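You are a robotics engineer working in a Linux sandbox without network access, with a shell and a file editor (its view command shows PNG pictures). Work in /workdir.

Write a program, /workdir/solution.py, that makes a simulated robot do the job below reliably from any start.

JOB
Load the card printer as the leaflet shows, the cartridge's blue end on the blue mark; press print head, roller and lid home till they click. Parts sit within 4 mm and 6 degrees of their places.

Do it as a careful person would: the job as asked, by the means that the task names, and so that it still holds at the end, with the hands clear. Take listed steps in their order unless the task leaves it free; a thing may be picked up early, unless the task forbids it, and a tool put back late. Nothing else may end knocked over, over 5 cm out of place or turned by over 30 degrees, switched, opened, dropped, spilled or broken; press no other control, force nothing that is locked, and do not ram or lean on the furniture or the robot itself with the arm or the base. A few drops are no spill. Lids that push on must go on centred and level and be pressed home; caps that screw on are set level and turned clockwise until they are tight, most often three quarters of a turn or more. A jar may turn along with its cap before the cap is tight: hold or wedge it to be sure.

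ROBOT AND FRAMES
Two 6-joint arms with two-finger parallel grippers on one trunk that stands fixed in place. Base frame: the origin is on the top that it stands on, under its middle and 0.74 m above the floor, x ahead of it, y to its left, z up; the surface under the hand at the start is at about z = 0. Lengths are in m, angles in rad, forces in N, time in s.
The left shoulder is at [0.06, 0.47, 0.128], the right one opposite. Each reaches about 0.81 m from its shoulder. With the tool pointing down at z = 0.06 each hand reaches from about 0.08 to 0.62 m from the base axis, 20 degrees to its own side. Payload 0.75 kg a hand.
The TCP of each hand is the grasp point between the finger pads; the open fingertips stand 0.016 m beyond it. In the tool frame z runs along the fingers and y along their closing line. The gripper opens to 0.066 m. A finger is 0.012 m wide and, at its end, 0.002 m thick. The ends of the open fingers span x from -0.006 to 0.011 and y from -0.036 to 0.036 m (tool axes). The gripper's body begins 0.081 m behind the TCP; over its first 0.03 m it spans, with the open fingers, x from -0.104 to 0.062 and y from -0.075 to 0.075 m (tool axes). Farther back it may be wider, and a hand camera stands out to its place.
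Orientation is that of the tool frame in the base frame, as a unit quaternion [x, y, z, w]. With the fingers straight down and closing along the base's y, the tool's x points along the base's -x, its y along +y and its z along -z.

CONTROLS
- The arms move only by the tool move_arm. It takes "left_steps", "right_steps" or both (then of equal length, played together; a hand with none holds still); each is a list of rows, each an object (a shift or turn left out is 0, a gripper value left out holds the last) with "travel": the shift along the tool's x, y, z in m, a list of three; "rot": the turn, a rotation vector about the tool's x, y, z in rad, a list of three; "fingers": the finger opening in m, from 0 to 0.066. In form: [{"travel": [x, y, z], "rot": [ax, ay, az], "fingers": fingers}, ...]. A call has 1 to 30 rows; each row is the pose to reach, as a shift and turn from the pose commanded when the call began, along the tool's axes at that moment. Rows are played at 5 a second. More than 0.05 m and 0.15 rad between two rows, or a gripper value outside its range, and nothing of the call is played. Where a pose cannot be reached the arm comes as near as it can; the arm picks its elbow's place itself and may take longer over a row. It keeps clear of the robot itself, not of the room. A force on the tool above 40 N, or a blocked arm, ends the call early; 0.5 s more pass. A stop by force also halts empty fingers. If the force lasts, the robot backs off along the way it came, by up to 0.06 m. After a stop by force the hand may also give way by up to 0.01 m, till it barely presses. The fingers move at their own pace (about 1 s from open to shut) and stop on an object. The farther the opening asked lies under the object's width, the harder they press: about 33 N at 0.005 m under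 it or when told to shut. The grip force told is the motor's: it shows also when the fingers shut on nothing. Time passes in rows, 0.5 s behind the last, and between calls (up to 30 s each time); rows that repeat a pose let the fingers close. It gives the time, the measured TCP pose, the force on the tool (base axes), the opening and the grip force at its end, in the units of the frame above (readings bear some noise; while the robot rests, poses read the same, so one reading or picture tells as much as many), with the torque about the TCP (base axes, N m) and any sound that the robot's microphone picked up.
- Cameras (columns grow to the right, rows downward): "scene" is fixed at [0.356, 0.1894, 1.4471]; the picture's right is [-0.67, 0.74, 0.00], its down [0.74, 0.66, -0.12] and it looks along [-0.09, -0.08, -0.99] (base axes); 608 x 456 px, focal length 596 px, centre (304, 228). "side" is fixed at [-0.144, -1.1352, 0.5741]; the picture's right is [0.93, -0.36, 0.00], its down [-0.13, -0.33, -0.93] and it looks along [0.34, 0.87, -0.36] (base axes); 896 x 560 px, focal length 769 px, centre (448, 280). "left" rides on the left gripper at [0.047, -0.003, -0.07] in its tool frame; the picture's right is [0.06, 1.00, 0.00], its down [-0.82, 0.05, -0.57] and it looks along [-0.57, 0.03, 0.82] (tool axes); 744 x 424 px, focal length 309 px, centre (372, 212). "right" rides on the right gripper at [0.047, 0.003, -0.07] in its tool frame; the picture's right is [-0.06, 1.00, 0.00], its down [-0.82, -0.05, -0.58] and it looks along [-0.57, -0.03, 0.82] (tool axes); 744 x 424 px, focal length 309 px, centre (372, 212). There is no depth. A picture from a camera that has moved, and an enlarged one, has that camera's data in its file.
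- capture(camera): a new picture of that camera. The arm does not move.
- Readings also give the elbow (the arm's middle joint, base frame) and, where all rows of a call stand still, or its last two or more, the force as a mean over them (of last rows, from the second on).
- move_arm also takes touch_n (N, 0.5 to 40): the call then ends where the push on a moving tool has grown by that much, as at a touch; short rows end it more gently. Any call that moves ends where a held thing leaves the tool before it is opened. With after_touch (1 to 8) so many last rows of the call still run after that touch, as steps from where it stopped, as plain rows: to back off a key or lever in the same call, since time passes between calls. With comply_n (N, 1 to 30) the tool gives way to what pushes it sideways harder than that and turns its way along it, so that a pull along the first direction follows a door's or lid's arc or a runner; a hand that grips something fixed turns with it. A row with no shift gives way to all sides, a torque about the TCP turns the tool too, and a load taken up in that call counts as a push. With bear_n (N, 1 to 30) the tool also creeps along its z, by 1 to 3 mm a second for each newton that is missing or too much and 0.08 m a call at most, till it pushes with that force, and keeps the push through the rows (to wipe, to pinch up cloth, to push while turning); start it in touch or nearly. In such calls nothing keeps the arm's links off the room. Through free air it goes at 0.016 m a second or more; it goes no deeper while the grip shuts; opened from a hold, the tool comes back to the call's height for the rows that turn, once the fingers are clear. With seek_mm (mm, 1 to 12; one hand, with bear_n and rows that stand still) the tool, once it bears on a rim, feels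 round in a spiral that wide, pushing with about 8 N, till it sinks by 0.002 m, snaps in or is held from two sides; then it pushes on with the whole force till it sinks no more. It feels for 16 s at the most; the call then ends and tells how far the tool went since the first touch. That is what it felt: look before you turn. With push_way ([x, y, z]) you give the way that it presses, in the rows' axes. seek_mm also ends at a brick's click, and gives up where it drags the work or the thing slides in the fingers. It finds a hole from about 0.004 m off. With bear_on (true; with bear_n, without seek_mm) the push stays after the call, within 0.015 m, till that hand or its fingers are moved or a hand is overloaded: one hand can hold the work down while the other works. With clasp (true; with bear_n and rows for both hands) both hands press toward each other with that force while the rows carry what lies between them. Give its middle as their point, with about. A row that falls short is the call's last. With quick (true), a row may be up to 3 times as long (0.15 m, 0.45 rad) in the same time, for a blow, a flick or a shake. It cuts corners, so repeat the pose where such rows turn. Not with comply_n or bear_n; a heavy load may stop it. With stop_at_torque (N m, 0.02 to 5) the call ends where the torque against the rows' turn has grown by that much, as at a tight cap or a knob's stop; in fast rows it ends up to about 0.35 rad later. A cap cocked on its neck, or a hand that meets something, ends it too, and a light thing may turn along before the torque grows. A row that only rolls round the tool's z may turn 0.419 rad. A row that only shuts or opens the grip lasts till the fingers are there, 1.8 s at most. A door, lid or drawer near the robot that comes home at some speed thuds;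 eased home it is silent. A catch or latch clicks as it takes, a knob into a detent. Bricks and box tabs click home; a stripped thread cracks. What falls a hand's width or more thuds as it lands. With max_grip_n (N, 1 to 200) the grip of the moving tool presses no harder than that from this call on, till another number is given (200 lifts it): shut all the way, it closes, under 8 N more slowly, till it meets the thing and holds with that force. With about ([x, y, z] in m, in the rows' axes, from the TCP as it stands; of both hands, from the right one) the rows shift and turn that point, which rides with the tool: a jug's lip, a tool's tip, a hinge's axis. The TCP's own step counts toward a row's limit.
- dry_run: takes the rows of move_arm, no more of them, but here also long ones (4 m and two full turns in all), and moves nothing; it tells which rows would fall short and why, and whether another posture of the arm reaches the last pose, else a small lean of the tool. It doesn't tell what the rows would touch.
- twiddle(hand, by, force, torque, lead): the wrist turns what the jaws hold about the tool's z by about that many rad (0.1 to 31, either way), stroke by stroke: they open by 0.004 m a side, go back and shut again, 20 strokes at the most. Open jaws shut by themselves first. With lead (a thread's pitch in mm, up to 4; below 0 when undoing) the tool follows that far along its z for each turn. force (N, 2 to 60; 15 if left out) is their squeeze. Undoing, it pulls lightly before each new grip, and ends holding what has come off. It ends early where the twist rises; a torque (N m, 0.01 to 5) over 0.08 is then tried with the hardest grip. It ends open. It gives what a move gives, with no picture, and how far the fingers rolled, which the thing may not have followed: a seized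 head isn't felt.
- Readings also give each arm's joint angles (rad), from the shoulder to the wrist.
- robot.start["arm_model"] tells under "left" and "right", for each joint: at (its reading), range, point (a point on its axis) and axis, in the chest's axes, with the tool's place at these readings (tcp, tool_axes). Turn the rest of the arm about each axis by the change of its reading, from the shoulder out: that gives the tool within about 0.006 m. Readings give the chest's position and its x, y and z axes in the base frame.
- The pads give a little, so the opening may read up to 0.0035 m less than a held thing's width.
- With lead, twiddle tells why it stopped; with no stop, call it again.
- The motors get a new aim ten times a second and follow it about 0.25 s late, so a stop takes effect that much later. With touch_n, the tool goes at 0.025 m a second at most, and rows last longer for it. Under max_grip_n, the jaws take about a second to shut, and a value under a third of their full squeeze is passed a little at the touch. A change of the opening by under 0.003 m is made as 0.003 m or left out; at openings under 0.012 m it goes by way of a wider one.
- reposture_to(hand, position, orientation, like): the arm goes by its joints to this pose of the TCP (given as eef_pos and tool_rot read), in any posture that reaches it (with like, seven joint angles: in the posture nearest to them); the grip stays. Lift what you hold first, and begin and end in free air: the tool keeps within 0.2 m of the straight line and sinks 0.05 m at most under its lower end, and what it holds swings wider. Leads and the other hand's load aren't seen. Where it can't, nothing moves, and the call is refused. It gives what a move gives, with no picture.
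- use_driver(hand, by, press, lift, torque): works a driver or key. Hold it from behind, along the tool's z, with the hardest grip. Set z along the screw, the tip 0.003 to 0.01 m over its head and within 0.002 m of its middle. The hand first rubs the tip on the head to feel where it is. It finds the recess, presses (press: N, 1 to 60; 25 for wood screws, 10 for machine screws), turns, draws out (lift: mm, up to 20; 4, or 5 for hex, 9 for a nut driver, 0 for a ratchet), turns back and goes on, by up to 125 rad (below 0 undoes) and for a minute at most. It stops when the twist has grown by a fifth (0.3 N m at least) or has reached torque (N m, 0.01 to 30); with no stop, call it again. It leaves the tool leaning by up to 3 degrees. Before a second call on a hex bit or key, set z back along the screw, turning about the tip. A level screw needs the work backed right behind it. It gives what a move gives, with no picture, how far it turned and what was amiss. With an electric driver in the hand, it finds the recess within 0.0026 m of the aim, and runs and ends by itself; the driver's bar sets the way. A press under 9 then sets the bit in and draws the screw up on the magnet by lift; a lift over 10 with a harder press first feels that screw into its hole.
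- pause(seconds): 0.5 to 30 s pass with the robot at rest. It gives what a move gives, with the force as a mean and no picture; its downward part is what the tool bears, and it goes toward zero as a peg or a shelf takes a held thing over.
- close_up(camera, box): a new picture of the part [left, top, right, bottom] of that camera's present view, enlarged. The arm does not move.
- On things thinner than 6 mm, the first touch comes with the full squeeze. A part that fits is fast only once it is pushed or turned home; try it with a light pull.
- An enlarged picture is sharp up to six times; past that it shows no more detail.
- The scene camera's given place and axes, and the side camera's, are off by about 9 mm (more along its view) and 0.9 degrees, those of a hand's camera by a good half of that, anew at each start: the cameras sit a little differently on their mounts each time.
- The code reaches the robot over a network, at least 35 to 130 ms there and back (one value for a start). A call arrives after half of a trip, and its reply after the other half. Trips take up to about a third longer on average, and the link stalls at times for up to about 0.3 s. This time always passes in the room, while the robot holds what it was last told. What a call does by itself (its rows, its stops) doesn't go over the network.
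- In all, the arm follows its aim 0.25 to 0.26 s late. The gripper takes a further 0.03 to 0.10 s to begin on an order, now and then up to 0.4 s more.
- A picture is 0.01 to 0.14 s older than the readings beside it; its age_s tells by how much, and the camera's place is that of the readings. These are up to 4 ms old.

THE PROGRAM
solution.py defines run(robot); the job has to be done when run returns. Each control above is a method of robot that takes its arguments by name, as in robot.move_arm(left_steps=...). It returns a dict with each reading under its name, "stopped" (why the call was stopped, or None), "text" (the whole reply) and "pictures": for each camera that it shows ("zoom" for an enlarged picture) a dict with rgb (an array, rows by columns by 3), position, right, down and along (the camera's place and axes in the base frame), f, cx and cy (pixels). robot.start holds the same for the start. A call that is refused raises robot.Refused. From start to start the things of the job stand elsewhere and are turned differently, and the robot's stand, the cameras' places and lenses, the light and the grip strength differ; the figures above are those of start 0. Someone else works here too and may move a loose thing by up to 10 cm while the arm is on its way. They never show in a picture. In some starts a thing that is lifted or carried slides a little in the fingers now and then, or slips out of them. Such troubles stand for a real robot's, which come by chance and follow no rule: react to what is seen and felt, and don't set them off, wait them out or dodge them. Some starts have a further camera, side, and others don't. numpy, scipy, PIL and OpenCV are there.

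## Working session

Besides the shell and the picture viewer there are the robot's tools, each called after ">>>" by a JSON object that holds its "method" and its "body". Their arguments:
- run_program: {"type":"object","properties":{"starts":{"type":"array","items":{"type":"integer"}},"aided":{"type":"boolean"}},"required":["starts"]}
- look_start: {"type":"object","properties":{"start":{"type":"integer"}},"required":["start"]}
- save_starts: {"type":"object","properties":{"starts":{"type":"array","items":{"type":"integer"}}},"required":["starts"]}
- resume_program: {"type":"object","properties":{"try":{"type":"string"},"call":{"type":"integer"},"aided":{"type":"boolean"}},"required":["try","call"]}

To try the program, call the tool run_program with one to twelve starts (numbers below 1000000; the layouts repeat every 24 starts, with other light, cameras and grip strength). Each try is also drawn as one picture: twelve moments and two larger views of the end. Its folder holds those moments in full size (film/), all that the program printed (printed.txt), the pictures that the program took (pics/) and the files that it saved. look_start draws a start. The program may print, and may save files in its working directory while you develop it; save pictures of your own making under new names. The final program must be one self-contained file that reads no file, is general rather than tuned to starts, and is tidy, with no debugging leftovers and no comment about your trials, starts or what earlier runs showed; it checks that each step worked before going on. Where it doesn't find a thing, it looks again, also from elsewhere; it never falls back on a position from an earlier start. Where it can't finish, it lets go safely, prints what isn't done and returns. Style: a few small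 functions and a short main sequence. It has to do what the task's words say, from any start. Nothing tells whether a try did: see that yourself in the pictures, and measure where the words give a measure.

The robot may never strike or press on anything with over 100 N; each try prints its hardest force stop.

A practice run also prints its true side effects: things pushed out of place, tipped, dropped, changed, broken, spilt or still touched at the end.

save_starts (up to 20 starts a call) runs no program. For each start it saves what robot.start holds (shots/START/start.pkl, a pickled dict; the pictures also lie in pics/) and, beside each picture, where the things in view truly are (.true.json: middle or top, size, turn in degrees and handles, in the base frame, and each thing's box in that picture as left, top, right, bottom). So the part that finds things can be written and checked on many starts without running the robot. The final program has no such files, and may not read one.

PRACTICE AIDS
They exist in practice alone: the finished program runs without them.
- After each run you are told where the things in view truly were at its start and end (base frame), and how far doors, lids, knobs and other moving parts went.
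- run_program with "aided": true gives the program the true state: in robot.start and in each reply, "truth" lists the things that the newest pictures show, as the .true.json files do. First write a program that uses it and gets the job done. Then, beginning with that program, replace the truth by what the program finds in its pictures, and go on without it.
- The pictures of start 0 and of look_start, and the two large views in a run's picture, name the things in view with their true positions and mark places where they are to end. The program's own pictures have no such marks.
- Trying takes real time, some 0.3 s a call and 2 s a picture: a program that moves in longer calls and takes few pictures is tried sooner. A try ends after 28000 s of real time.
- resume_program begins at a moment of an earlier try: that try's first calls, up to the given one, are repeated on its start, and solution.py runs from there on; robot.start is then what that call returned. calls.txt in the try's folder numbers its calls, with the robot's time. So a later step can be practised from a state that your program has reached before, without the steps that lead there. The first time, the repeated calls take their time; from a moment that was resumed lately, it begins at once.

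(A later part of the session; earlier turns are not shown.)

View /workdir/runs/054_start980958/film.png

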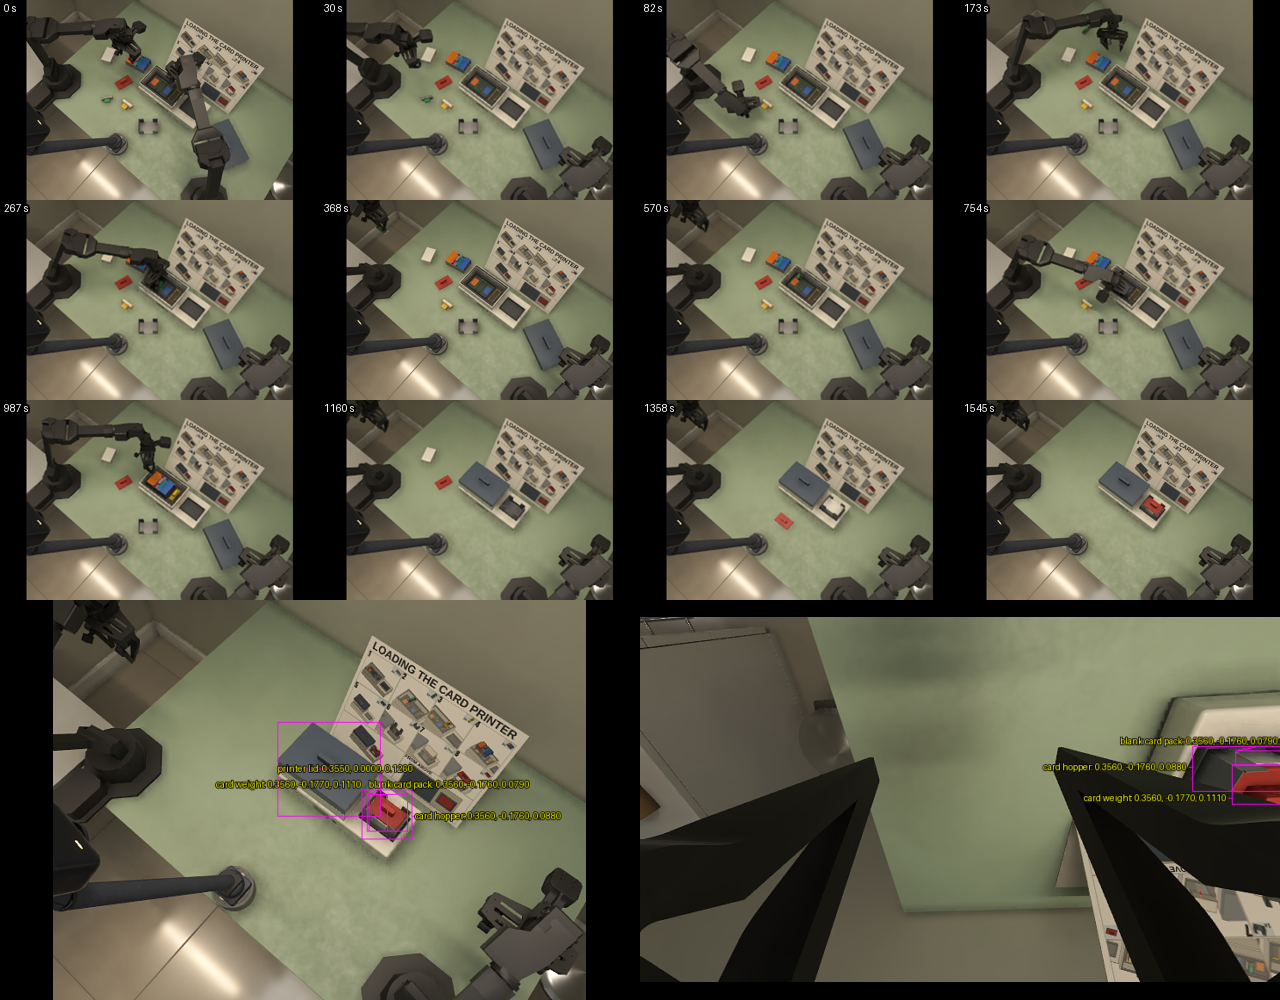

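```bash
cd /workdir; for d in runs/054*; do echo "$d printed=$(wc -c < $d/printed.txt) pics=$(ls $d/pics/*.png | wc -l)"; done; cat mont.py; ls runs/054_start980958/pics | head -20
```

```text
runs/054_start202507 printed=0 pics=157
runs/054_start582277 printed=0 pics=132
runs/054_start587020 printed=0 pics=131
runs/054_start715225 printed=0 pics=126
runs/054_start926111 printed=0 pics=183
runs/054_start948137 printed=0 pics=140
runs/054_start980958 printed=0 pics=178
run 034/035: mis-seat injection recovered (src_ok4, cand_b.py). cf2.py = confirm replay. used starts also 36-43,47
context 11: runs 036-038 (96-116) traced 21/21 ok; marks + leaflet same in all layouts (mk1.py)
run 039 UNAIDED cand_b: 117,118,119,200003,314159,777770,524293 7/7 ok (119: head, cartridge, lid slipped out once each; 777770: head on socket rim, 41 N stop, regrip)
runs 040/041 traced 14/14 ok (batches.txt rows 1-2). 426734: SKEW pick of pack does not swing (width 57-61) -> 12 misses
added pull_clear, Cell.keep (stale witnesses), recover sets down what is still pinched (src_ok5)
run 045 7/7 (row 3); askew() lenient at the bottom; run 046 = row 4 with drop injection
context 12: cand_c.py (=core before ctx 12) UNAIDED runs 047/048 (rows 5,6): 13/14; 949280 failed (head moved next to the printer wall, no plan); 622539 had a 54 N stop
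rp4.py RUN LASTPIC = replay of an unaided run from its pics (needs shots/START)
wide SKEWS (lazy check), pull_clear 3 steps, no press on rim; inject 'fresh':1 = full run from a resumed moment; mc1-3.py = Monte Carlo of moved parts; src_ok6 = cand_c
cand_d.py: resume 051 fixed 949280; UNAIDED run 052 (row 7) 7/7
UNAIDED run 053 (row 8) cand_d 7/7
import pickle, sys, cv2, numpy as np
def mont(ims,out,cols=2,labels=None,scale=1):
    h=max(i.shape[0] for i in ims); w=max(i.shape[1] for i in ims); rows=(len(ims)+cols-1)//cols
    W=np.zeros((h*rows,w*cols,3),np.uint8)
    for k,i in enumerate(ims):
        i=np.ascontiguousarray(i).copy()
        if labels: cv2.putText(i,labels[k],(5,18),0,0.6,(255,255,0),2)
        W[(k//cols)*h:(k//cols)*h+i.shape[0],(k%cols)*w:(k%cols)*w+i.shape[1]]=i
    if scale!=1: W=cv2.resize(W,None,fx=scale,fy=scale,interpolation=cv2.INTER_AREA)
    cv2.imwrite(out,W[...,::-1])
if __name__=='__main__':
    log=pickle.load(open(sys.argv[1],'rb')); d={n:list(r['pictures'].values())[0]['rgb'] for n,h,a,r in log}
    if len(sys.argv)==2: print(list(d))
    else: mont([d[n] for n in sys.argv[2:]],'v.png',labels=sys.argv[2:])
000_left.json
000_left.png
000_right.json
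000_right.png
000_scene.json
000_scene.png
000_side.json
000_side.png
001_scene.json
001_scene.png
002_left.json
002_left.png
003_right.json
003_right.png
007_scene.json
007_scene.png
008_zoom.json
008_zoom.png
009_zoom.json
009_zoom.png
```

```bash
cd /workdir && awk '{printf "%s:%s:%s ", $1,$2,substr($4,1,3)} END{print ""}' runs/054_start980958/calls.txt
```

```text
1:0.1:cap 2:0.3:cap 3:0.6:cap 4:5.0:mov 5:10.4:mov 6:10.5:cap 7:15.3:clo 8:16.6:clo 9:17.3:clo 10:18.3:clo 11:18.8:clo 12:19.6:clo 13:20.3:clo 14:21.0:clo 15:21.7:clo 16:22.6:clo 17:23.0:clo 18:23.5:clo 19:24.1:clo 20:30.2:mov 21:30.3:cap 22:34.2:mov 23:34.3:cap 24:41.0:mov 25:45.0:mov 26:45.1:cap 27:49.4:mov 28:49.5:cap 29:56.2:mov 30:56.3:cap 31:57.2:cap 32:81.5:mov 33:81.6:cap 34:83.5:mov 35:84.9:mov 36:85.0:cap 37:87.5:mov 38:89.1:mov 39:90.3:mov 40:92.1:mov 41:92.2:cap 42:103.1:mov 43:106.9:mov 44:107.0:cap 45:108.6:mov 46:108.7:cap 47:110.5:mov 48:111.7:mov 49:112.9:mov 50:114.1:mov 51:115.3:mov 52:116.3:mov 53:117.7:mov 54:119.5:mov 55:119.6:cap 56:139.2:mov 57:145.3:mov 58:145.4:cap 59:173.2:mov 60:176.8:mov 61:176.9:cap 62:184.9:mov 63:187.9:mov 64:188.0:cap 65:207.3:mov 66:208.7:mov 67:208.8:cap 68:211.1:mov 69:212.7:mov 70:213.9:mov 71:215.7:mov 72:215.8:cap 73:225.7:mov 74:230.1:mov 75:230.2:cap 76:232.2:mov 77:232.3:cap 78:234.8:mov 79:237.0:mov 80:239.2:mov 81:241.4:mov 82:243.6:mov 83:245.8:mov 84:245.9:cap 85:248.5:mov 86:250.7:mov 87:250.8:cap 88:253.1:mov 89:253.2:cap 90:256.2:mov 91:256.3:cap 92:259.2:mov 93:259.3:cap 94:260.9:mov 95:262.1:mov 96:263.3:mov 97:264.5:mov 98:265.7:mov 99:266.8:mov 100:268.2:mov 101:268.3:cap 102:270.8:mov 103:272.9:mov 104:275.2:mov 105:277.4:mov 106:277.5:cap 107:279.6:mov 108:279.7:cap 109:281.3:mov 110:282.5:mov 111:283.7:mov 112:284.9:mov 113:286.1:mov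 114:287.1:mov 115:288.3:mov 116:288.3:cap 117:290.8:mov 118:293.0:mov 119:295.2:mov 120:295.3:cap 121:297.5:mov 122:297.6:cap 123:299.2:mov 124:300.4:mov 125:301.6:mov 126:302.8:mov 127:304.0:mov 128:305.1:mov 129:306.4:mov 130:306.4:cap 131:309.1:mov 132:310.9:mov 133:311.2:cap 134:324.1:mov 135:329.9:mov 136:331.9:mov 137:332.0:cap 138:334.0:mov 139:334.1:cap 140:336.1:mov 141:337.3:mov 142:338.5:mov 143:339.7:mov 144:340.9:mov 145:342.1:mov 146:343.1:mov 147:349.1:mov 148:350.3:mov 149:352.1:mov 150:352.2:cap 151:362.6:mov 152:368.0:mov 153:368.1:cap 154:369.1:clo 155:373.7:mov 156:373.8:cap 157:380.1:mov 158:384.0:mov 159:384.1:cap 160:389.6:mov 161:389.6:cap 162:390.7:clo 163:401.3:clo 164:412.1:clo 165:421.8:clo 166:439.0:mov 167:445.8:mov 168:447.2:mov 169:447.3:cap 170:483.1:mov 171:484.7:mov 172:484.8:cap 173:485.9:clo 174:497.9:clo 175:508.9:clo 176:520.5:clo 177:536.5:mov 178:536.6:cap 179:570.0:mov 180:574.0:mov 181:574.1:cap 182:607.5:mov 183:607.5:cap 184:608.6:clo 185:621.4:clo 186:632.1:clo 187:643.4:clo 188:666.0:mov 189:670.1:mov 190:670.2:cap 191:678.1:mov 192:680.3:mov 193:680.4:cap 194:712.0:mov 195:713.4:mov 196:713.5:cap 197:715.9:mov 198:718.1:mov 199:720.3:mov 200:721.9:mov 201:723.1:mov 202:724.9:mov 203:725.0:cap 204:734.3:mov 205:736.5:mov 206:736.6:cap 207:738.7:mov 208:738.8:cap 209:741.2:mov 210:743.4:mov 211:745.4:mov 212:747.4:mov 213:749.4:mov 214:749.5:cap 215:751.5:mov 216:751.6:cap 217:753.1:mov 218:754.3:mov 219:755.5:mov 220:756.9:mov 221:758.7:mov 222:758.8:cap 223:781.5:mov 224:786.8:mov 225:786.9:cap 226:788.8:mov 227:790.1:mov 228:790.2:cap 229:792.5:mov 230:794.7:mov 231:796.3:mov 232:797.5:mov 233:799.3:mov 234:799.4:cap 235:812.5:mov 236:818.3:mov 237:820.1:mov 238:820.2:cap 239:822.0:mov 240:822.1:cap 241:823.9:mov 242:825.1:mov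 243:826.3:mov 244:827.3:mov 245:828.7:mov 246:830.5:mov 247:830.5:cap 248:834.7:mov 249:841.5:mov 250:843.7:mov 251:843.8:cap 252:851.9:mov 253:857.5:mov 254:857.5:cap 255:859.3:mov 256:860.7:mov 257:860.8:cap 258:863.0:mov 259:864.6:mov 260:865.8:mov 261:867.6:mov 262:867.7:cap 263:877.9:mov 264:883.1:mov 265:883.1:cap 266:885.2:mov 267:885.3:cap 268:887.9:mov 269:887.9:cap 270:890.1:mov 271:890.2:cap 272:893.3:mov 273:893.4:cap 274:896.3:mov 275:896.4:cap 276:898.0:mov 277:898.0:cap 278:900.5:mov 279:902.7:mov 280:904.9:mov 281:907.1:mov 282:909.4:mov 283:911.5:mov 284:911.6:cap 285:914.2:mov 286:916.4:mov 287:918.6:mov 288:920.8:mov 289:923.0:mov 290:923.1:cap 291:925.3:mov 292:925.4:cap 293:928.4:mov 294:928.4:cap 295:930.0:mov 296:931.2:mov 297:932.4:mov 298:933.6:mov 299:935.0:mov 300:936.4:mov 301:938.0:mov 302:938.1:cap 303:941.6:mov 304:943.7:mov 305:943.8:cap 306:947.1:mov 307:947.2:cap 308:949.0:mov 309:950.4:mov 310:950.5:cap 311:952.9:mov 312:954.3:mov 313:955.5:mov 314:957.3:mov 315:957.4:cap 316:962.6:mov 317:962.6:cap 318:964.8:mov 319:964.9:cap 320:967.6:mov 321:969.8:mov 322:969.9:cap 323:972.5:mov 324:972.5:cap 325:974.1:mov 326:975.5:mov 327:977.1:mov 328:977.2:cap 329:979.3:mov 330:986.5:mov 331:989.4:mov 332:989.4:cap 333:1000.3:mov 334:1007.1:mov 335:1008.7:mov 336:1008.8:cap 337:1016.3:mov 338:1018.5:mov 339:1018.5:cap 340:1020.4:mov 341:1021.8:mov 342:1021.9:cap 343:1024.0:mov 344:1025.6:mov 345:1026.8:mov 346:1028.7:mov 347:1028.7:cap 348:1038.7:mov 349:1042.1:mov 350:1042.2:cap 351:1044.1:mov 352:1044.2:cap 353:1046.8:mov 354:1049.0:mov 355:1051.2:mov 356:1053.4:mov 357:1053.5:cap 358:1055.7:mov 359:1055.8:cap 360:1057.5:mov 361:1058.8:mov 362:1060.0:mov 363:1061.2:mov 364:1062.4:mov 365:1063.8:mov 366:1065.2:mov 367:1067.0:mov 368:1067.1:cap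 369:1070.8:mov 370:1078.9:mov 371:1084.5:mov 372:1084.6:cap 373:1092.3:mov 374:1094.5:mov 375:1094.6:cap 376:1096.9:mov 377:1098.3:mov 378:1098.4:cap 379:1100.7:mov 380:1102.5:mov 381:1103.7:mov 382:1105.5:mov 383:1105.5:cap 384:1116.3:mov 385:1119.1:mov 386:1119.2:cap 387:1121.5:mov 388:1121.6:cap 389:1124.4:mov 390:1124.5:cap 391:1127.3:mov 392:1127.4:cap 393:1129.3:mov 394:1130.7:mov 395:1132.5:mov 396:1132.6:cap 397:1135.0:mov 398:1142.6:mov 399:1146.6:mov 400:1146.7:cap 401:1160.1:mov 402:1167.0:mov 403:1168.8:mov 404:1168.9:cap 405:1170.5:mov 406:1170.6:cap 407:1172.8:mov 408:1174.6:mov 409:1175.8:mov 410:1177.6:mov 411:1177.7:cap 412:1186.8:mov 413:1188.6:mov 414:1188.7:cap 415:1190.7:mov 416:1190.8:cap 417:1192.8:mov 418:1194.0:mov 419:1195.2:mov 420:1196.2:mov 421:1197.6:mov 422:1199.4:mov 423:1199.5:cap 424:1213.8:mov 425:1216.6:mov 426:1222.8:mov 427:1222.8:cap 428:1230.8:mov 429:1234.6:mov 430:1234.7:cap 431:1236.4:mov 432:1236.5:cap 433:1238.9:mov 434:1241.1:mov 435:1242.7:mov 436:1243.9:mov 437:1245.7:mov 438:1245.8:cap 439:1257.7:mov 440:1261.7:mov 441:1261.8:cap 442:1263.2:mov 443:1263.2:cap 444:1265.6:mov 445:1267.6:mov 446:1269.6:mov 447:1269.7:cap 448:1272.1:mov 449:1272.2:cap 450:1276.2:mov 451:1276.3:cap 452:1277.8:mov 453:1279.2:mov 454:1281.0:mov 455:1281.0:cap 456:1288.9:mov 457:1291.9:mov 458:1292.0:cap 459:1303.0:mov 460:1309.8:mov 461:1309.9:cap 462:1311.5:mov 463:1312.9:mov 464:1313.0:cap 465:1315.2:mov 466:1317.4:mov 467:1318.8:mov 468:1320.0:mov 469:1321.8:mov 470:1321.9:cap 471:1331.5:mov 472:1332.3:mov 473:1332.4:cap 474:1334.4:mov 475:1334.5:cap 476:1336.5:mov 477:1337.7:mov 478:1338.9:mov 479:1339.9:mov 480:1341.3:mov 481:1343.1:mov 482:1343.2:cap 483:1352.2:mov 484:1357.6:mov 485:1363.8:mov 486:1363.8:cap 487:1371.9:mov 488:1375.3:mov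 489:1375.4:cap 490:1378.0:mov 491:1379.4:mov 492:1379.5:cap 493:1381.7:mov 494:1383.9:mov 495:1386.1:mov 496:1387.7:mov 497:1388.9:mov 498:1391.1:mov 499:1393.3:mov 500:1395.0:mov 501:1396.8:mov 502:1403.8:mov 503:1405.4:mov 504:1405.5:cap 505:1406.3:clo 506:1417.4:mov 507:1424.5:mov 508:1426.9:mov 509:1427.0:cap 510:1448.3:mov 511:1450.7:mov 512:1452.3:mov 513:1456.9:mov 514:1457.0:cap 515:1464.9:mov 516:1468.5:mov 517:1468.6:cap 518:1483.4:mov 519:1484.8:mov 520:1484.9:cap 521:1487.1:mov 522:1488.7:mov 523:1489.9:mov 524:1491.7:mov 525:1491.8:cap 526:1503.3:mov 527:1507.3:mov 528:1507.3:cap 529:1509.0:mov 530:1509.1:cap 531:1511.5:mov 532:1513.7:mov 533:1515.9:mov 534:1516.0:cap 535:1518.5:mov 536:1518.6:cap 537:1520.7:mov 538:1520.7:cap 539:1522.2:mov 540:1523.6:mov 541:1525.4:mov 542:1525.5:cap 543:1527.5:mov 544:1534.2:mov 545:1535.2:mov 546:1535.3:cap 547:1543.7:mov 548:1545.1:mov 
```

```bash
cd /workdir && cat mp.py; ls runs/054_start980958/pics/*.png | xargs -n1 basename | tr '\n' ' ' | cut -c1-2200
```

```text
import sys,cv2,glob
from mont import mont
d=sys.argv[1]; opts=dict(a.split('=') for a in sys.argv[2:] if '=' in a); ns=[a for a in sys.argv[2:] if '=' not in a]
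fs=[glob.glob(f'{d}/pics/{int(n):03d}_*.png')[0] for n in ns]
mont([(255*(cv2.imread(f)[...,::-1]/255.)**.7).astype('uint8') for f in fs],'v.png',int(opts.get('c',3)),[f.split('/')[-1][:-4] for f in fs],float(opts.get('s',.6)))
000_left.png 000_right.png 000_scene.png 000_side.png 001_scene.png 002_left.png 003_right.png 007_scene.png 008_zoom.png 009_zoom.png 011_zoom.png 012_zoom.png 013_zoom.png 014_zoom.png 015_zoom.png 016_zoom.png 017_zoom.png 019_zoom.png 020_zoom.png 021_zoom.png 022_zoom.png 025_left.png 027_left.png 031_right.png 034_right.png 037_scene.png 038_scene.png 041_left.png 044_left.png 050_left.png 054_left.png 057_left.png 067_left.png 071_left.png 075_left.png 079_left.png 083_left.png 088_left.png 092_left.png 094_left.png 102_left.png 105_left.png 108_left.png 110_left.png 112_left.png 121_left.png 126_left.png 128_left.png 137_left.png 141_left.png 144_left.png 152_left.png 155_left.png 160_left.png 162_left.png 174_left.png 178_scene.png 179_zoom.png 181_left.png 184_right.png 187_scene.png 188_zoom.png 189_zoom.png 190_zoom.png 192_zoom.png 197_left.png 201_scene.png 202_zoom.png 203_zoom.png 204_zoom.png 205_zoom.png 208_left.png 212_right.png 215_scene.png 216_zoom.png 217_zoom.png 218_zoom.png 219_zoom.png 223_left.png 227_left.png 230_left.png 238_left.png 241_left.png 243_left.png 249_left.png 251_left.png 258_left.png 261_left.png 264_left.png 271_left.png 275_left.png 277_left.png 284_left.png 289_left.png 292_left.png 295_left.png 300_left.png 303_left.png 305_left.png 308_left.png 310_left.png 312_left.png 314_left.png 316_left.png 323_left.png 329_left.png 331_left.png 333_left.png 342_left.png 345_left.png 347_left.png 350_left.png 355_left.png 357_left.png 359_left.png 362_left.png 364_left.png 368_left.png 373_left.png 377_right.png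 380_right.png 383_right.png 388_right.png 392_right.png 394_right.png 399_right.png 401_right.png 410_right.png 414_right.png 418_right.png 421_right.png 426_right.png 429_right.png 431_right.png 433_right.png 435_right.png 439_right.png 443_right.png 448_left.png 450_left.png 455_left.png 458_left.png 460_left.png 467_left.png 472_right.png 475_right.png 477_right.png 483_right.png 486_right.png 488_right.png 492_right.png 494_right.png 496_right.png 500_right.png 504_right.png 507_left.png 510_left.png 516_left.png 519_left.png 521_left.png 528_left.png 533_right.png 536_right.png 539_right.png 551_scene.png 552_zo
```

```bash
cd /workdir && cat src/h_task.py | head -520
```

```text
# ---------------------------------------------------------------- the job

# Where the left hand looks around from (the right one mirrors it): x, y, heading and lean.
LOOKOUTS = [(0.2, 0.25, -30, 10), (0.25, 0.12, -70, 5), (0.3, 0.42, 0, 0), (0.2, 0.5, -90, 0), (0.42, 0.33, -90, 5),
            (0.36, 0.25, -170, 0), (0.3, 0.25, 80, 0)]


def use(cell, hand):
    """The arm of that hand, with the other one out of its way."""
    park(cell, cell.arms['left' if hand == 'right' else 'right'])
    return cell.arms[hand]


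def look_around(cell, lookouts, *wanted):
    for hand, side in SIDE.items():
        for x, y, heading, tilt in lookouts:
            T = shift(x, y * side, 0.27) @ turn(2, heading * side * DEG) @ turn(1, -tilt * DEG) @ DOWN
            travel(cell, use(cell, hand), T)
            cell.look(hand, *wanted)


def find(cell, *wanted):
    """Search from one place after another till none of these things is lost; for others, look once from above."""
    for k, lookout in enumerate(LOOKOUTS):
        if cell.lost.intersection(wanted if k else SHAPES):
            park(cell, *cell.arms.values())
            cell.look('scene', *SHAPES)
        if cell.lost.intersection(wanted):
            look_around(cell, [lookout], *wanted)
        for name in cell.lost.intersection(wanted, SEATS):
            if name in cell.known() or k > 3:
                cell.dropped.setdefault(name, [])
    return cell.lost.isdisjoint(wanted)


def look_at(cell, arm, name):
    """Whether the hand's camera sees the part; for a dropped one, all ways that it may lie are weighed anew."""
    cell.lost |= cell.dropped.keys() & {name}
    return name in cell.look(arm.hand, name)


def draw_near(cell, name, witnesses):
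    """Bring a hand's camera close to a part, on another side than these views. Gives its arm, if one gets there."""
    shape, obstacles = SHAPES[name], obstacles_but(cell, name)
    middle = apply(cell.belief.pose(name), shape.bounds().mean(0))
    sides = [unit(witness.pose[:3, 3] - middle) for witness in witnesses]

    def cost(hand, T):
        eye, room = (T @ cell.mounts[hand])[:3, 3], clearance(cell, obstacles, hand, cell.belief.posture(hand, T), OPEN)
        hidden = distances(obstacles, np.linspace(eye, middle, 40)).min() < 0
        alike = max((side @ unit(eye - middle) for side in sides), default=0)
        return 0.5 * strain(cell, hand, T[None], OPEN)[0] + 10 * max(0, 1.5 - room) + 3 * hidden + 4 * alike

    ahead = inv(shift(*[0.047, 0, -0.07] + (0.11 + 1.5 * shape.bounds().max()) * np.array([-0.42, 0, 0.91])))
    poses = [shift(*middle) @ turn(2, heading * DEG) @ turn(1, tilt * DEG) @ DOWN @ ahead
             for heading in range(0, 360, 20) for tilt in (-25, 0, 25)]
    price, hand, T = min(((cost(hand, T), hand, T) for hand in SIDE for T in poses), key=lambda item: item[0])
    if price < 12:
        arm = use(cell, hand)
        arm.grip(OPEN)
        travel(cell, arm, T)
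        return arm


def confirm(cell, arm, name):
    """Look from two sides at a part that was let go in its place, and see whether another pose there fits it better."""
    witnesses = [cell.witness(arm.hand, name)]
    if arm := draw_near(cell, name, witnesses):
        witnesses.append(cell.witness(arm.hand, name))
    seat = cell.belief.pose(name)
    rests = RESTS[name] if name == 'pack' else RESTS[name][:1]  # The pack also fits into the hopper on its side.
    starts = [(seat, spreads(1.5, 1.5))] + [(seat @ centred(name, rest), 1.5 * FALLEN) for rest, _ in rests]
    fits = [testimony(witnesses[::order], T, covariance(T, sigma)) for T, sigma in starts for order in (1, -1)]
    score, T = max(fits, key=lambda fit: fit[0] + 0.03 * near(fit[1], seat, 4, 4.5))
    if not (in_place := near(T, seat, 4, 4.5)):
        cell.belief.put(name, None, T, FALLEN / 2)
    cell.sight(name, witnesses[-1].view)
    if score < (GOOD if in_place else 0.58) or not near(T, seat, 25, 20):
        cell.lose(name)


def seat_near(cell, name, T):
    """The part's pose in its holder when it is seated, whichever way round is nearer to pose T."""
    return min(twins(name, SEATS[name].pose), key=lambda S: norm(gap(cell.belief.pose(SEATS[name].holder) @ S, T)))


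def seated(cell, name):
    """Whether the part is known to sit in its place; if so, it is from then on kept as a part of its holder."""
    belief, seat = cell.belief, SEATS[name]
    if name in cell.lost or seat.clicks and name not in cell.clicked:
        return False
    M, doubt = belief.expect(name, seat.holder)
    off = abs(gap(seat_near(cell, name, belief.pose(name)), M)) + np.sqrt(np.diag(doubt))
    if (off > spreads((4, 4, 3.5), 4.5)).any():
        return False
    belief.put(name, seat.holder, M, spreads(0.8, 0.8))
    return True


def fallen(cell, name):
    """Note that a part is somewhere under where it was last thought to be."""
    T, obstacles = cell.belief.pose(name), obstacles_but(cell, name) + [(EYE, TABLE)]
    points = apply(T, cloud(box_corners(SHAPES[name]) * [0.85, 0.85, 1], 0.005))
    T = shift(z=-next(h for h in itertools.count(0, 0.002) if distances(obstacles, points - [0, 0, h]).min() < 0)) @ T
    cell.belief.put(name, None, *((rested(name, T), RESTING) if on_table(T) else (T, FALLEN)))
    cell.lose(name)


def next_move(cell, name, failures):
    """Find a part and plan for it; a dropped one needs two witnesses, and more if there seems no way to move it."""
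    for looks in range(5):
        if not find(cell, 'printer', name):
            raise Hopeless('nowhere to be seen: ' + ', '.join(cell.lost.intersection(['printer', name])))
        if name not in cell.dropped or len(cell.dropped[name]) > 1 or looks > 1:
            move = plan(cell, name, failures)
            if move:
                return move
            cell.dropped.setdefault(name, [])
        if arm := draw_near(cell, name, cell.dropped[name]):
            look_at(cell, arm, name)
    raise Hopeless(f'no hand can move the {name}')


def reach_for(cell, name, failures):
    """Bring a hand over a part, till it is seen where the plan has it and nothing else has been moved."""
    for attempt in range(5):
        move = next_move(cell, name, failures)
        arm, planned, lost = use(cell, move.grasp.hand), cell.belief.pose(name), set(cell.lost)
        arm.grip(OPEN)
        try:
            if move.last:
                travel(cell, arm, shift(z=LIFT) @ move.goal @ move.grasp.tool)
                cell.look(arm.hand)
            travel(cell, arm, planned @ move.pick @ BACK)
        except Trouble:
            failures.append((move.grasp, 4))
            continue
        cell.belief.loosen(name, spreads((3, 3, 0.7), (0.3, 0.3, 2)), inv(planned) @ shift(*planned[:3, 3]))
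        if not look_at(cell, arm, name):
            cell.lost.add(name)
            failures.append((move.grasp, 0.3))
        elif near(planned, cell.belief.pose(name), 12, 8) and (cell.lost <= lost or attempt > 1):
            return arm, move
    raise Trouble(f'the {name} is not where it was seen')


def pull_clear(cell, arm, name, T):
    """Slide a part that is pinched askew, with the tool at T, over the table to where the arm has more room."""
    local, obstacles = inv(T) @ cell.belief.pose(name), obstacles_but(cell, name)
    points = apply(local, cloud(box_corners(SHAPES[name]), 0.01))

    def cost(V):
        room = min(distances(obstacles, apply(V, points)).min() / 0.008, room_to_work(cell, obstacles, arm.grasp, V))
        return strain(cell, arm.hand, V[None], arm.width, 0.1)[0] + 4 * max(0, 2 - room) ** 2

    for _ in range(3):
        T = min([T] + [step @ T for step in circle(0.025)], key=cost)
        arm.line(T, 5 * MM, free=False)
        cell.belief.put(name, None, T @ local, RESTING)


def pick_up(cell, arm, name, move):
    belief, grasp, arm.grasp = cell.belief, move.grasp, move.grasp
    arm.grip(grasp.opening)
    arm.line(belief.pose(name) @ move.pick @ shift(z=-0.025))
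    if name not in cell.look(arm.hand):
        raise Trouble(f'the {name} has gone', 0.3)
    T = belief.pose(name) @ move.pick
    arm.settle(T, 1.5 * MM, T @ shift(z=-0.028))
    miss = untwist(inv(belief.pose(arm.hand) @ PAD) @ T @ PAD)
    if norm(miss[:3]) > 5 * MM:
        raise Trouble(f'the fingers do not get round the {name}')
    arm.grip(0., max_grip_n=SEATS[name].grip)
    if not arm.holds(grasp.thickness):
        if arm.width > 2 * MM and not near(move.pick, grasp.tool, 1, 1) and on_table(belief.pose(name)):
            pull_clear(cell, arm, name, T)
        raise Trouble(f'the fingers do not close squarely on the {name}')
    cell.hold(name, arm, PAD @ twist(miss * [1, 0, 1, 0, 1, 0]) @ inv(PAD) @ inv(grasp.tool))
    cell.clicked.discard(name)
    cell.dropped.pop(name, None)
    cell.lost_at.pop(name, None)
    arm.line(shift(z=LIFT) @ T)


class Carry:
    """A part in a hand, on its way to a pose in its holder (None: on the table)."""

    def __init__(self, cell, arm, holder, goal):
        self.cell, self.arm, self.holder, self.goal = cell, arm, holder, goal
        self.belief, self.grasp, self.name, self.aside = cell.belief, arm.grasp, arm.grasp.part, EYE

    def target(self):
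        return self.aside @ self.belief.pose(self.holder) @ self.goal

    def tool(self, height):
        """The tool's pose at which the part is so high above its target."""
        return shift(z=height) @ self.target() @ inv(self.belief.local[self.name])

    def off(self):
        return gap(self.target(), self.belief.pose(self.name))

    def check(self):
        """See that the part is still held, how it sits, and that the hand can put it down like that."""
        cell, arm = self.cell, self.arm
        if not arm.holds(self.grasp.thickness):
            raise Trouble(f'the {self.name} has slipped out', SLIP)
        cell.look(arm.hand)
        if norm(untwist(self.belief.local[self.name] @ self.grasp.tool)[3:]) > 5 * DEG:
            T, obstacles = self.tool(0), obstacles_but(cell, self.name)
            room = clearance(cell, obstacles, arm.hand, self.belief.posture(arm.hand, T), arm.width)
            if room < 0 or np.isinf(strain(cell, arm.hand, T[None], arm.width, 0.1)[0]):
                raise Trouble(f'the {self.name} has turned in the fingers', 0.5)

    def arrive(self, height):
        self.check()
        travel(self.cell, self.arm, self.tool(max(LIFT, height + 0.01)))
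        self.check()
        self.arm.line(self.tool(height))
        self.check()

    def let_go(self, pose, sigma):
        self.arm.follow([self.arm.q] * 2, free=False)
        self.arm.grip(self.grasp.opening)
        self.belief.put(self.name, self.holder, pose, sigma)
        self.arm.line(self.belief.pose(self.arm.hand) @ BACK)
        self.arm.grasp = None

    def set_down(self):
        """Lower the part till the table holds the hand back, let go, and see how it has come to rest."""
        self.arrive(16 * MM)
        for height in np.arange(6, -15, -4) * MM:
            self.arm.line(self.tool(height), 3 * MM, free=False)
            if self.off()[2] > height + (3.5 if height > 0 else 2) * MM:
                break
        self.let_go(rested(self.name, self.belief.pose(self.name)), spreads((2, 2, 0.2), (0.1, 0.1, 3)))
        self.cell.lost |= {self.name}.intersection(SMALL)
        if rarity_of(self.name, self.goal) > USUAL:
            self.cell.lose(self.name)
        self.cell.look(self.arm.hand, self.name)

    def line_up(self, height):
        for _ in range(3):
            self.arm.settle(self.tool(height), 0.8 * MM, self.tool(height + 8 * MM))
            self.check()
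            off = self.off()
            if abs(off[2] - height) < 2 * MM and norm(off[:2]) < 1.2 * MM and norm(off[3:]) < 1.5 * DEG:
                break

    def askew(self):
        """Whether the part has tipped. All the way down, its holder hides much of it and the tilt is less sure."""
        return norm(self.off()[3:5]) > (3.5 if self.off()[2] > 2 * MM else 6) * DEG

    def sinks_to(self, height):
        """Lower the part, feeling round where it catches. If it tips, the next try aims away from its high side."""
        for radius in (0, 2 * MM, 3.5 * MM):
            T = self.tool(height - MM)
            if radius:
                self.arm.follow([self.belief.posture(self.arm.hand, S @ T) for S in circle(radius) + [EYE]], free=False)
            else:
                self.arm.line(T, 3 * MM, free=False)
            if self.arm.clicked:
                return True
            self.check()
            if self.askew():
                self.aside = shift(*1.5 * MM * unit(np.cross(self.off()[3:], [0, 0, 1]))) @ self.aside
                return False
            if self.off()[2] < height + 3 * MM:
                return True
        return False

    def press(self):
        """Push down harder and harder till it clicks, or the robot stops the push."""
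        with contextlib.suppress(Trouble):
            for force in (8, 14, 20, 25, 30, 35, 40):
                if not self.arm.clicked:
                    T = self.tool(self.off()[2] - MM)
                    self.arm.follow([self.belief.posture(self.arm.hand, T)] * 3, force, free=False)
        return self.arm.clicked

    def goes_in(self, seat, last_try):
        self.line_up(seat.depth + 4 * MM)
        if seat.clicks:
            self.sinks_to(0)
            past_rim = last_try or self.off()[2] < seat.depth - 1.5 * MM
            return self.arm.clicked or past_rim and not self.askew() and self.press()
        return self.sinks_to(max(0, seat.depth - 12 * MM)) and (seat.depth < 12 * MM or self.sinks_to(0))

    def insert(self):
        seat, self.arm.clicked = SEATS[self.name], False
        self.arrive(seat.depth + 0.012)
        for last_try in (False, False, True):
            if self.goes_in(seat, last_try):
                break
            self.arm.line(self.tool(seat.depth + 0.012))
            self.check()
        else:
            raise Trouble(f'the {self.name} does not go in')
        if seat.clicks:
            self.cell.clicked.add(self.name)
            self.let_go(self.goal, spreads(0.6, 0.6))
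            self.cell.look(self.arm.hand)
        else:
            self.let_go(self.goal, spreads(1.5, 2))
            confirm(self.cell, self.arm, self.name)


def recover(cell, arm):
    """Get the hand empty and clear, and its part back on the table if it is still held."""
    grasp, name = arm.grasp, arm.grasp.part
    arm.follow([arm.q] * 8, free=False)
    if cell.load_of(arm.hand) and arm.width > grasp.thickness / 2:
        arm.grasp = grasp._replace(thickness=arm.width + GIVE)
        arm.line(shift(z=LIFT) @ cell.belief.pose(arm.hand))
        return Carry(cell, arm, None, resting_place(cell, arm.hand, name, grasp.opening)).set_down()
    if cell.load_of(arm.hand):
        fallen(cell, name)
    cell.lose(name)
    arm.grip(max(grasp.opening, arm.width))
    if cell.belief.pose(arm.hand)[2, 3] < 0.2:
        arm.line(cell.belief.pose(arm.hand) @ BACK)
    arm.grasp = None


def load(cell, name):
    """Move a part, and move it again, till it is seen in its place."""
    failures = []
    for _ in range(25):
        try:
            for arm in cell.busy():
                recover(cell, arm)
            if seated(cell, name):
                return
            arm, move = reach_for(cell, name, failures)
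            if seated(cell, name):
                return
            pick_up(cell, arm, name, move)
            if move.last:
                Carry(cell, arm, SEATS[name].holder, seat_near(cell, name, move.goal)).insert()
            else:
                Carry(cell, arm, None, move.goal).set_down()
                failures.append((move.grasp, SLIP))
        except Trouble as trouble:
            failures += [(arm.grasp, trouble.blame) for arm in cell.busy()]
    raise Hopeless(f'the {name} does not go into its place')


def survey(cell):
    for hand in SIDE:
        cell.picture(hand)
    park(cell, *cell.arms.values())
    cell.look('scene', *SHAPES)
    look_around(cell, LOOKOUTS[:2], *SHAPES)
    find(cell, *SHAPES)
    park(cell, *cell.arms.values())
    cell.look('scene', *SHAPES)
    if not cell.lost and not cell.dropped:
        cell.note_clutter()


def withdraw(cell):
    """Put down what is still held, and take both hands away."""
    for _ in range(3):
        with contextlib.suppress(Trouble, Hopeless, cell.robot.Refused):
            for arm in cell.busy():
                recover(cell, arm)
            return park(cell, *cell.arms.values())


def run(robot):
    cell, to_load = Cell(robot), list(SEATS)
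    try:
        survey(cell)
        while to_load:
            load(cell, to_load[0])
            to_load.pop(0)
    except (Trouble, Hopeless, robot.Refused) as reason:
        print(f'Not loaded: {", ".join(to_load)} ({reason}).')
    withdraw(cell)
```

```bash
cd /workdir && python3 mp.py runs/054_start980958 083 088 094 108 112 121 137 152 155 162 174 230 238 249 251 258 c=4 s=.62
```

```text
(no output)
```

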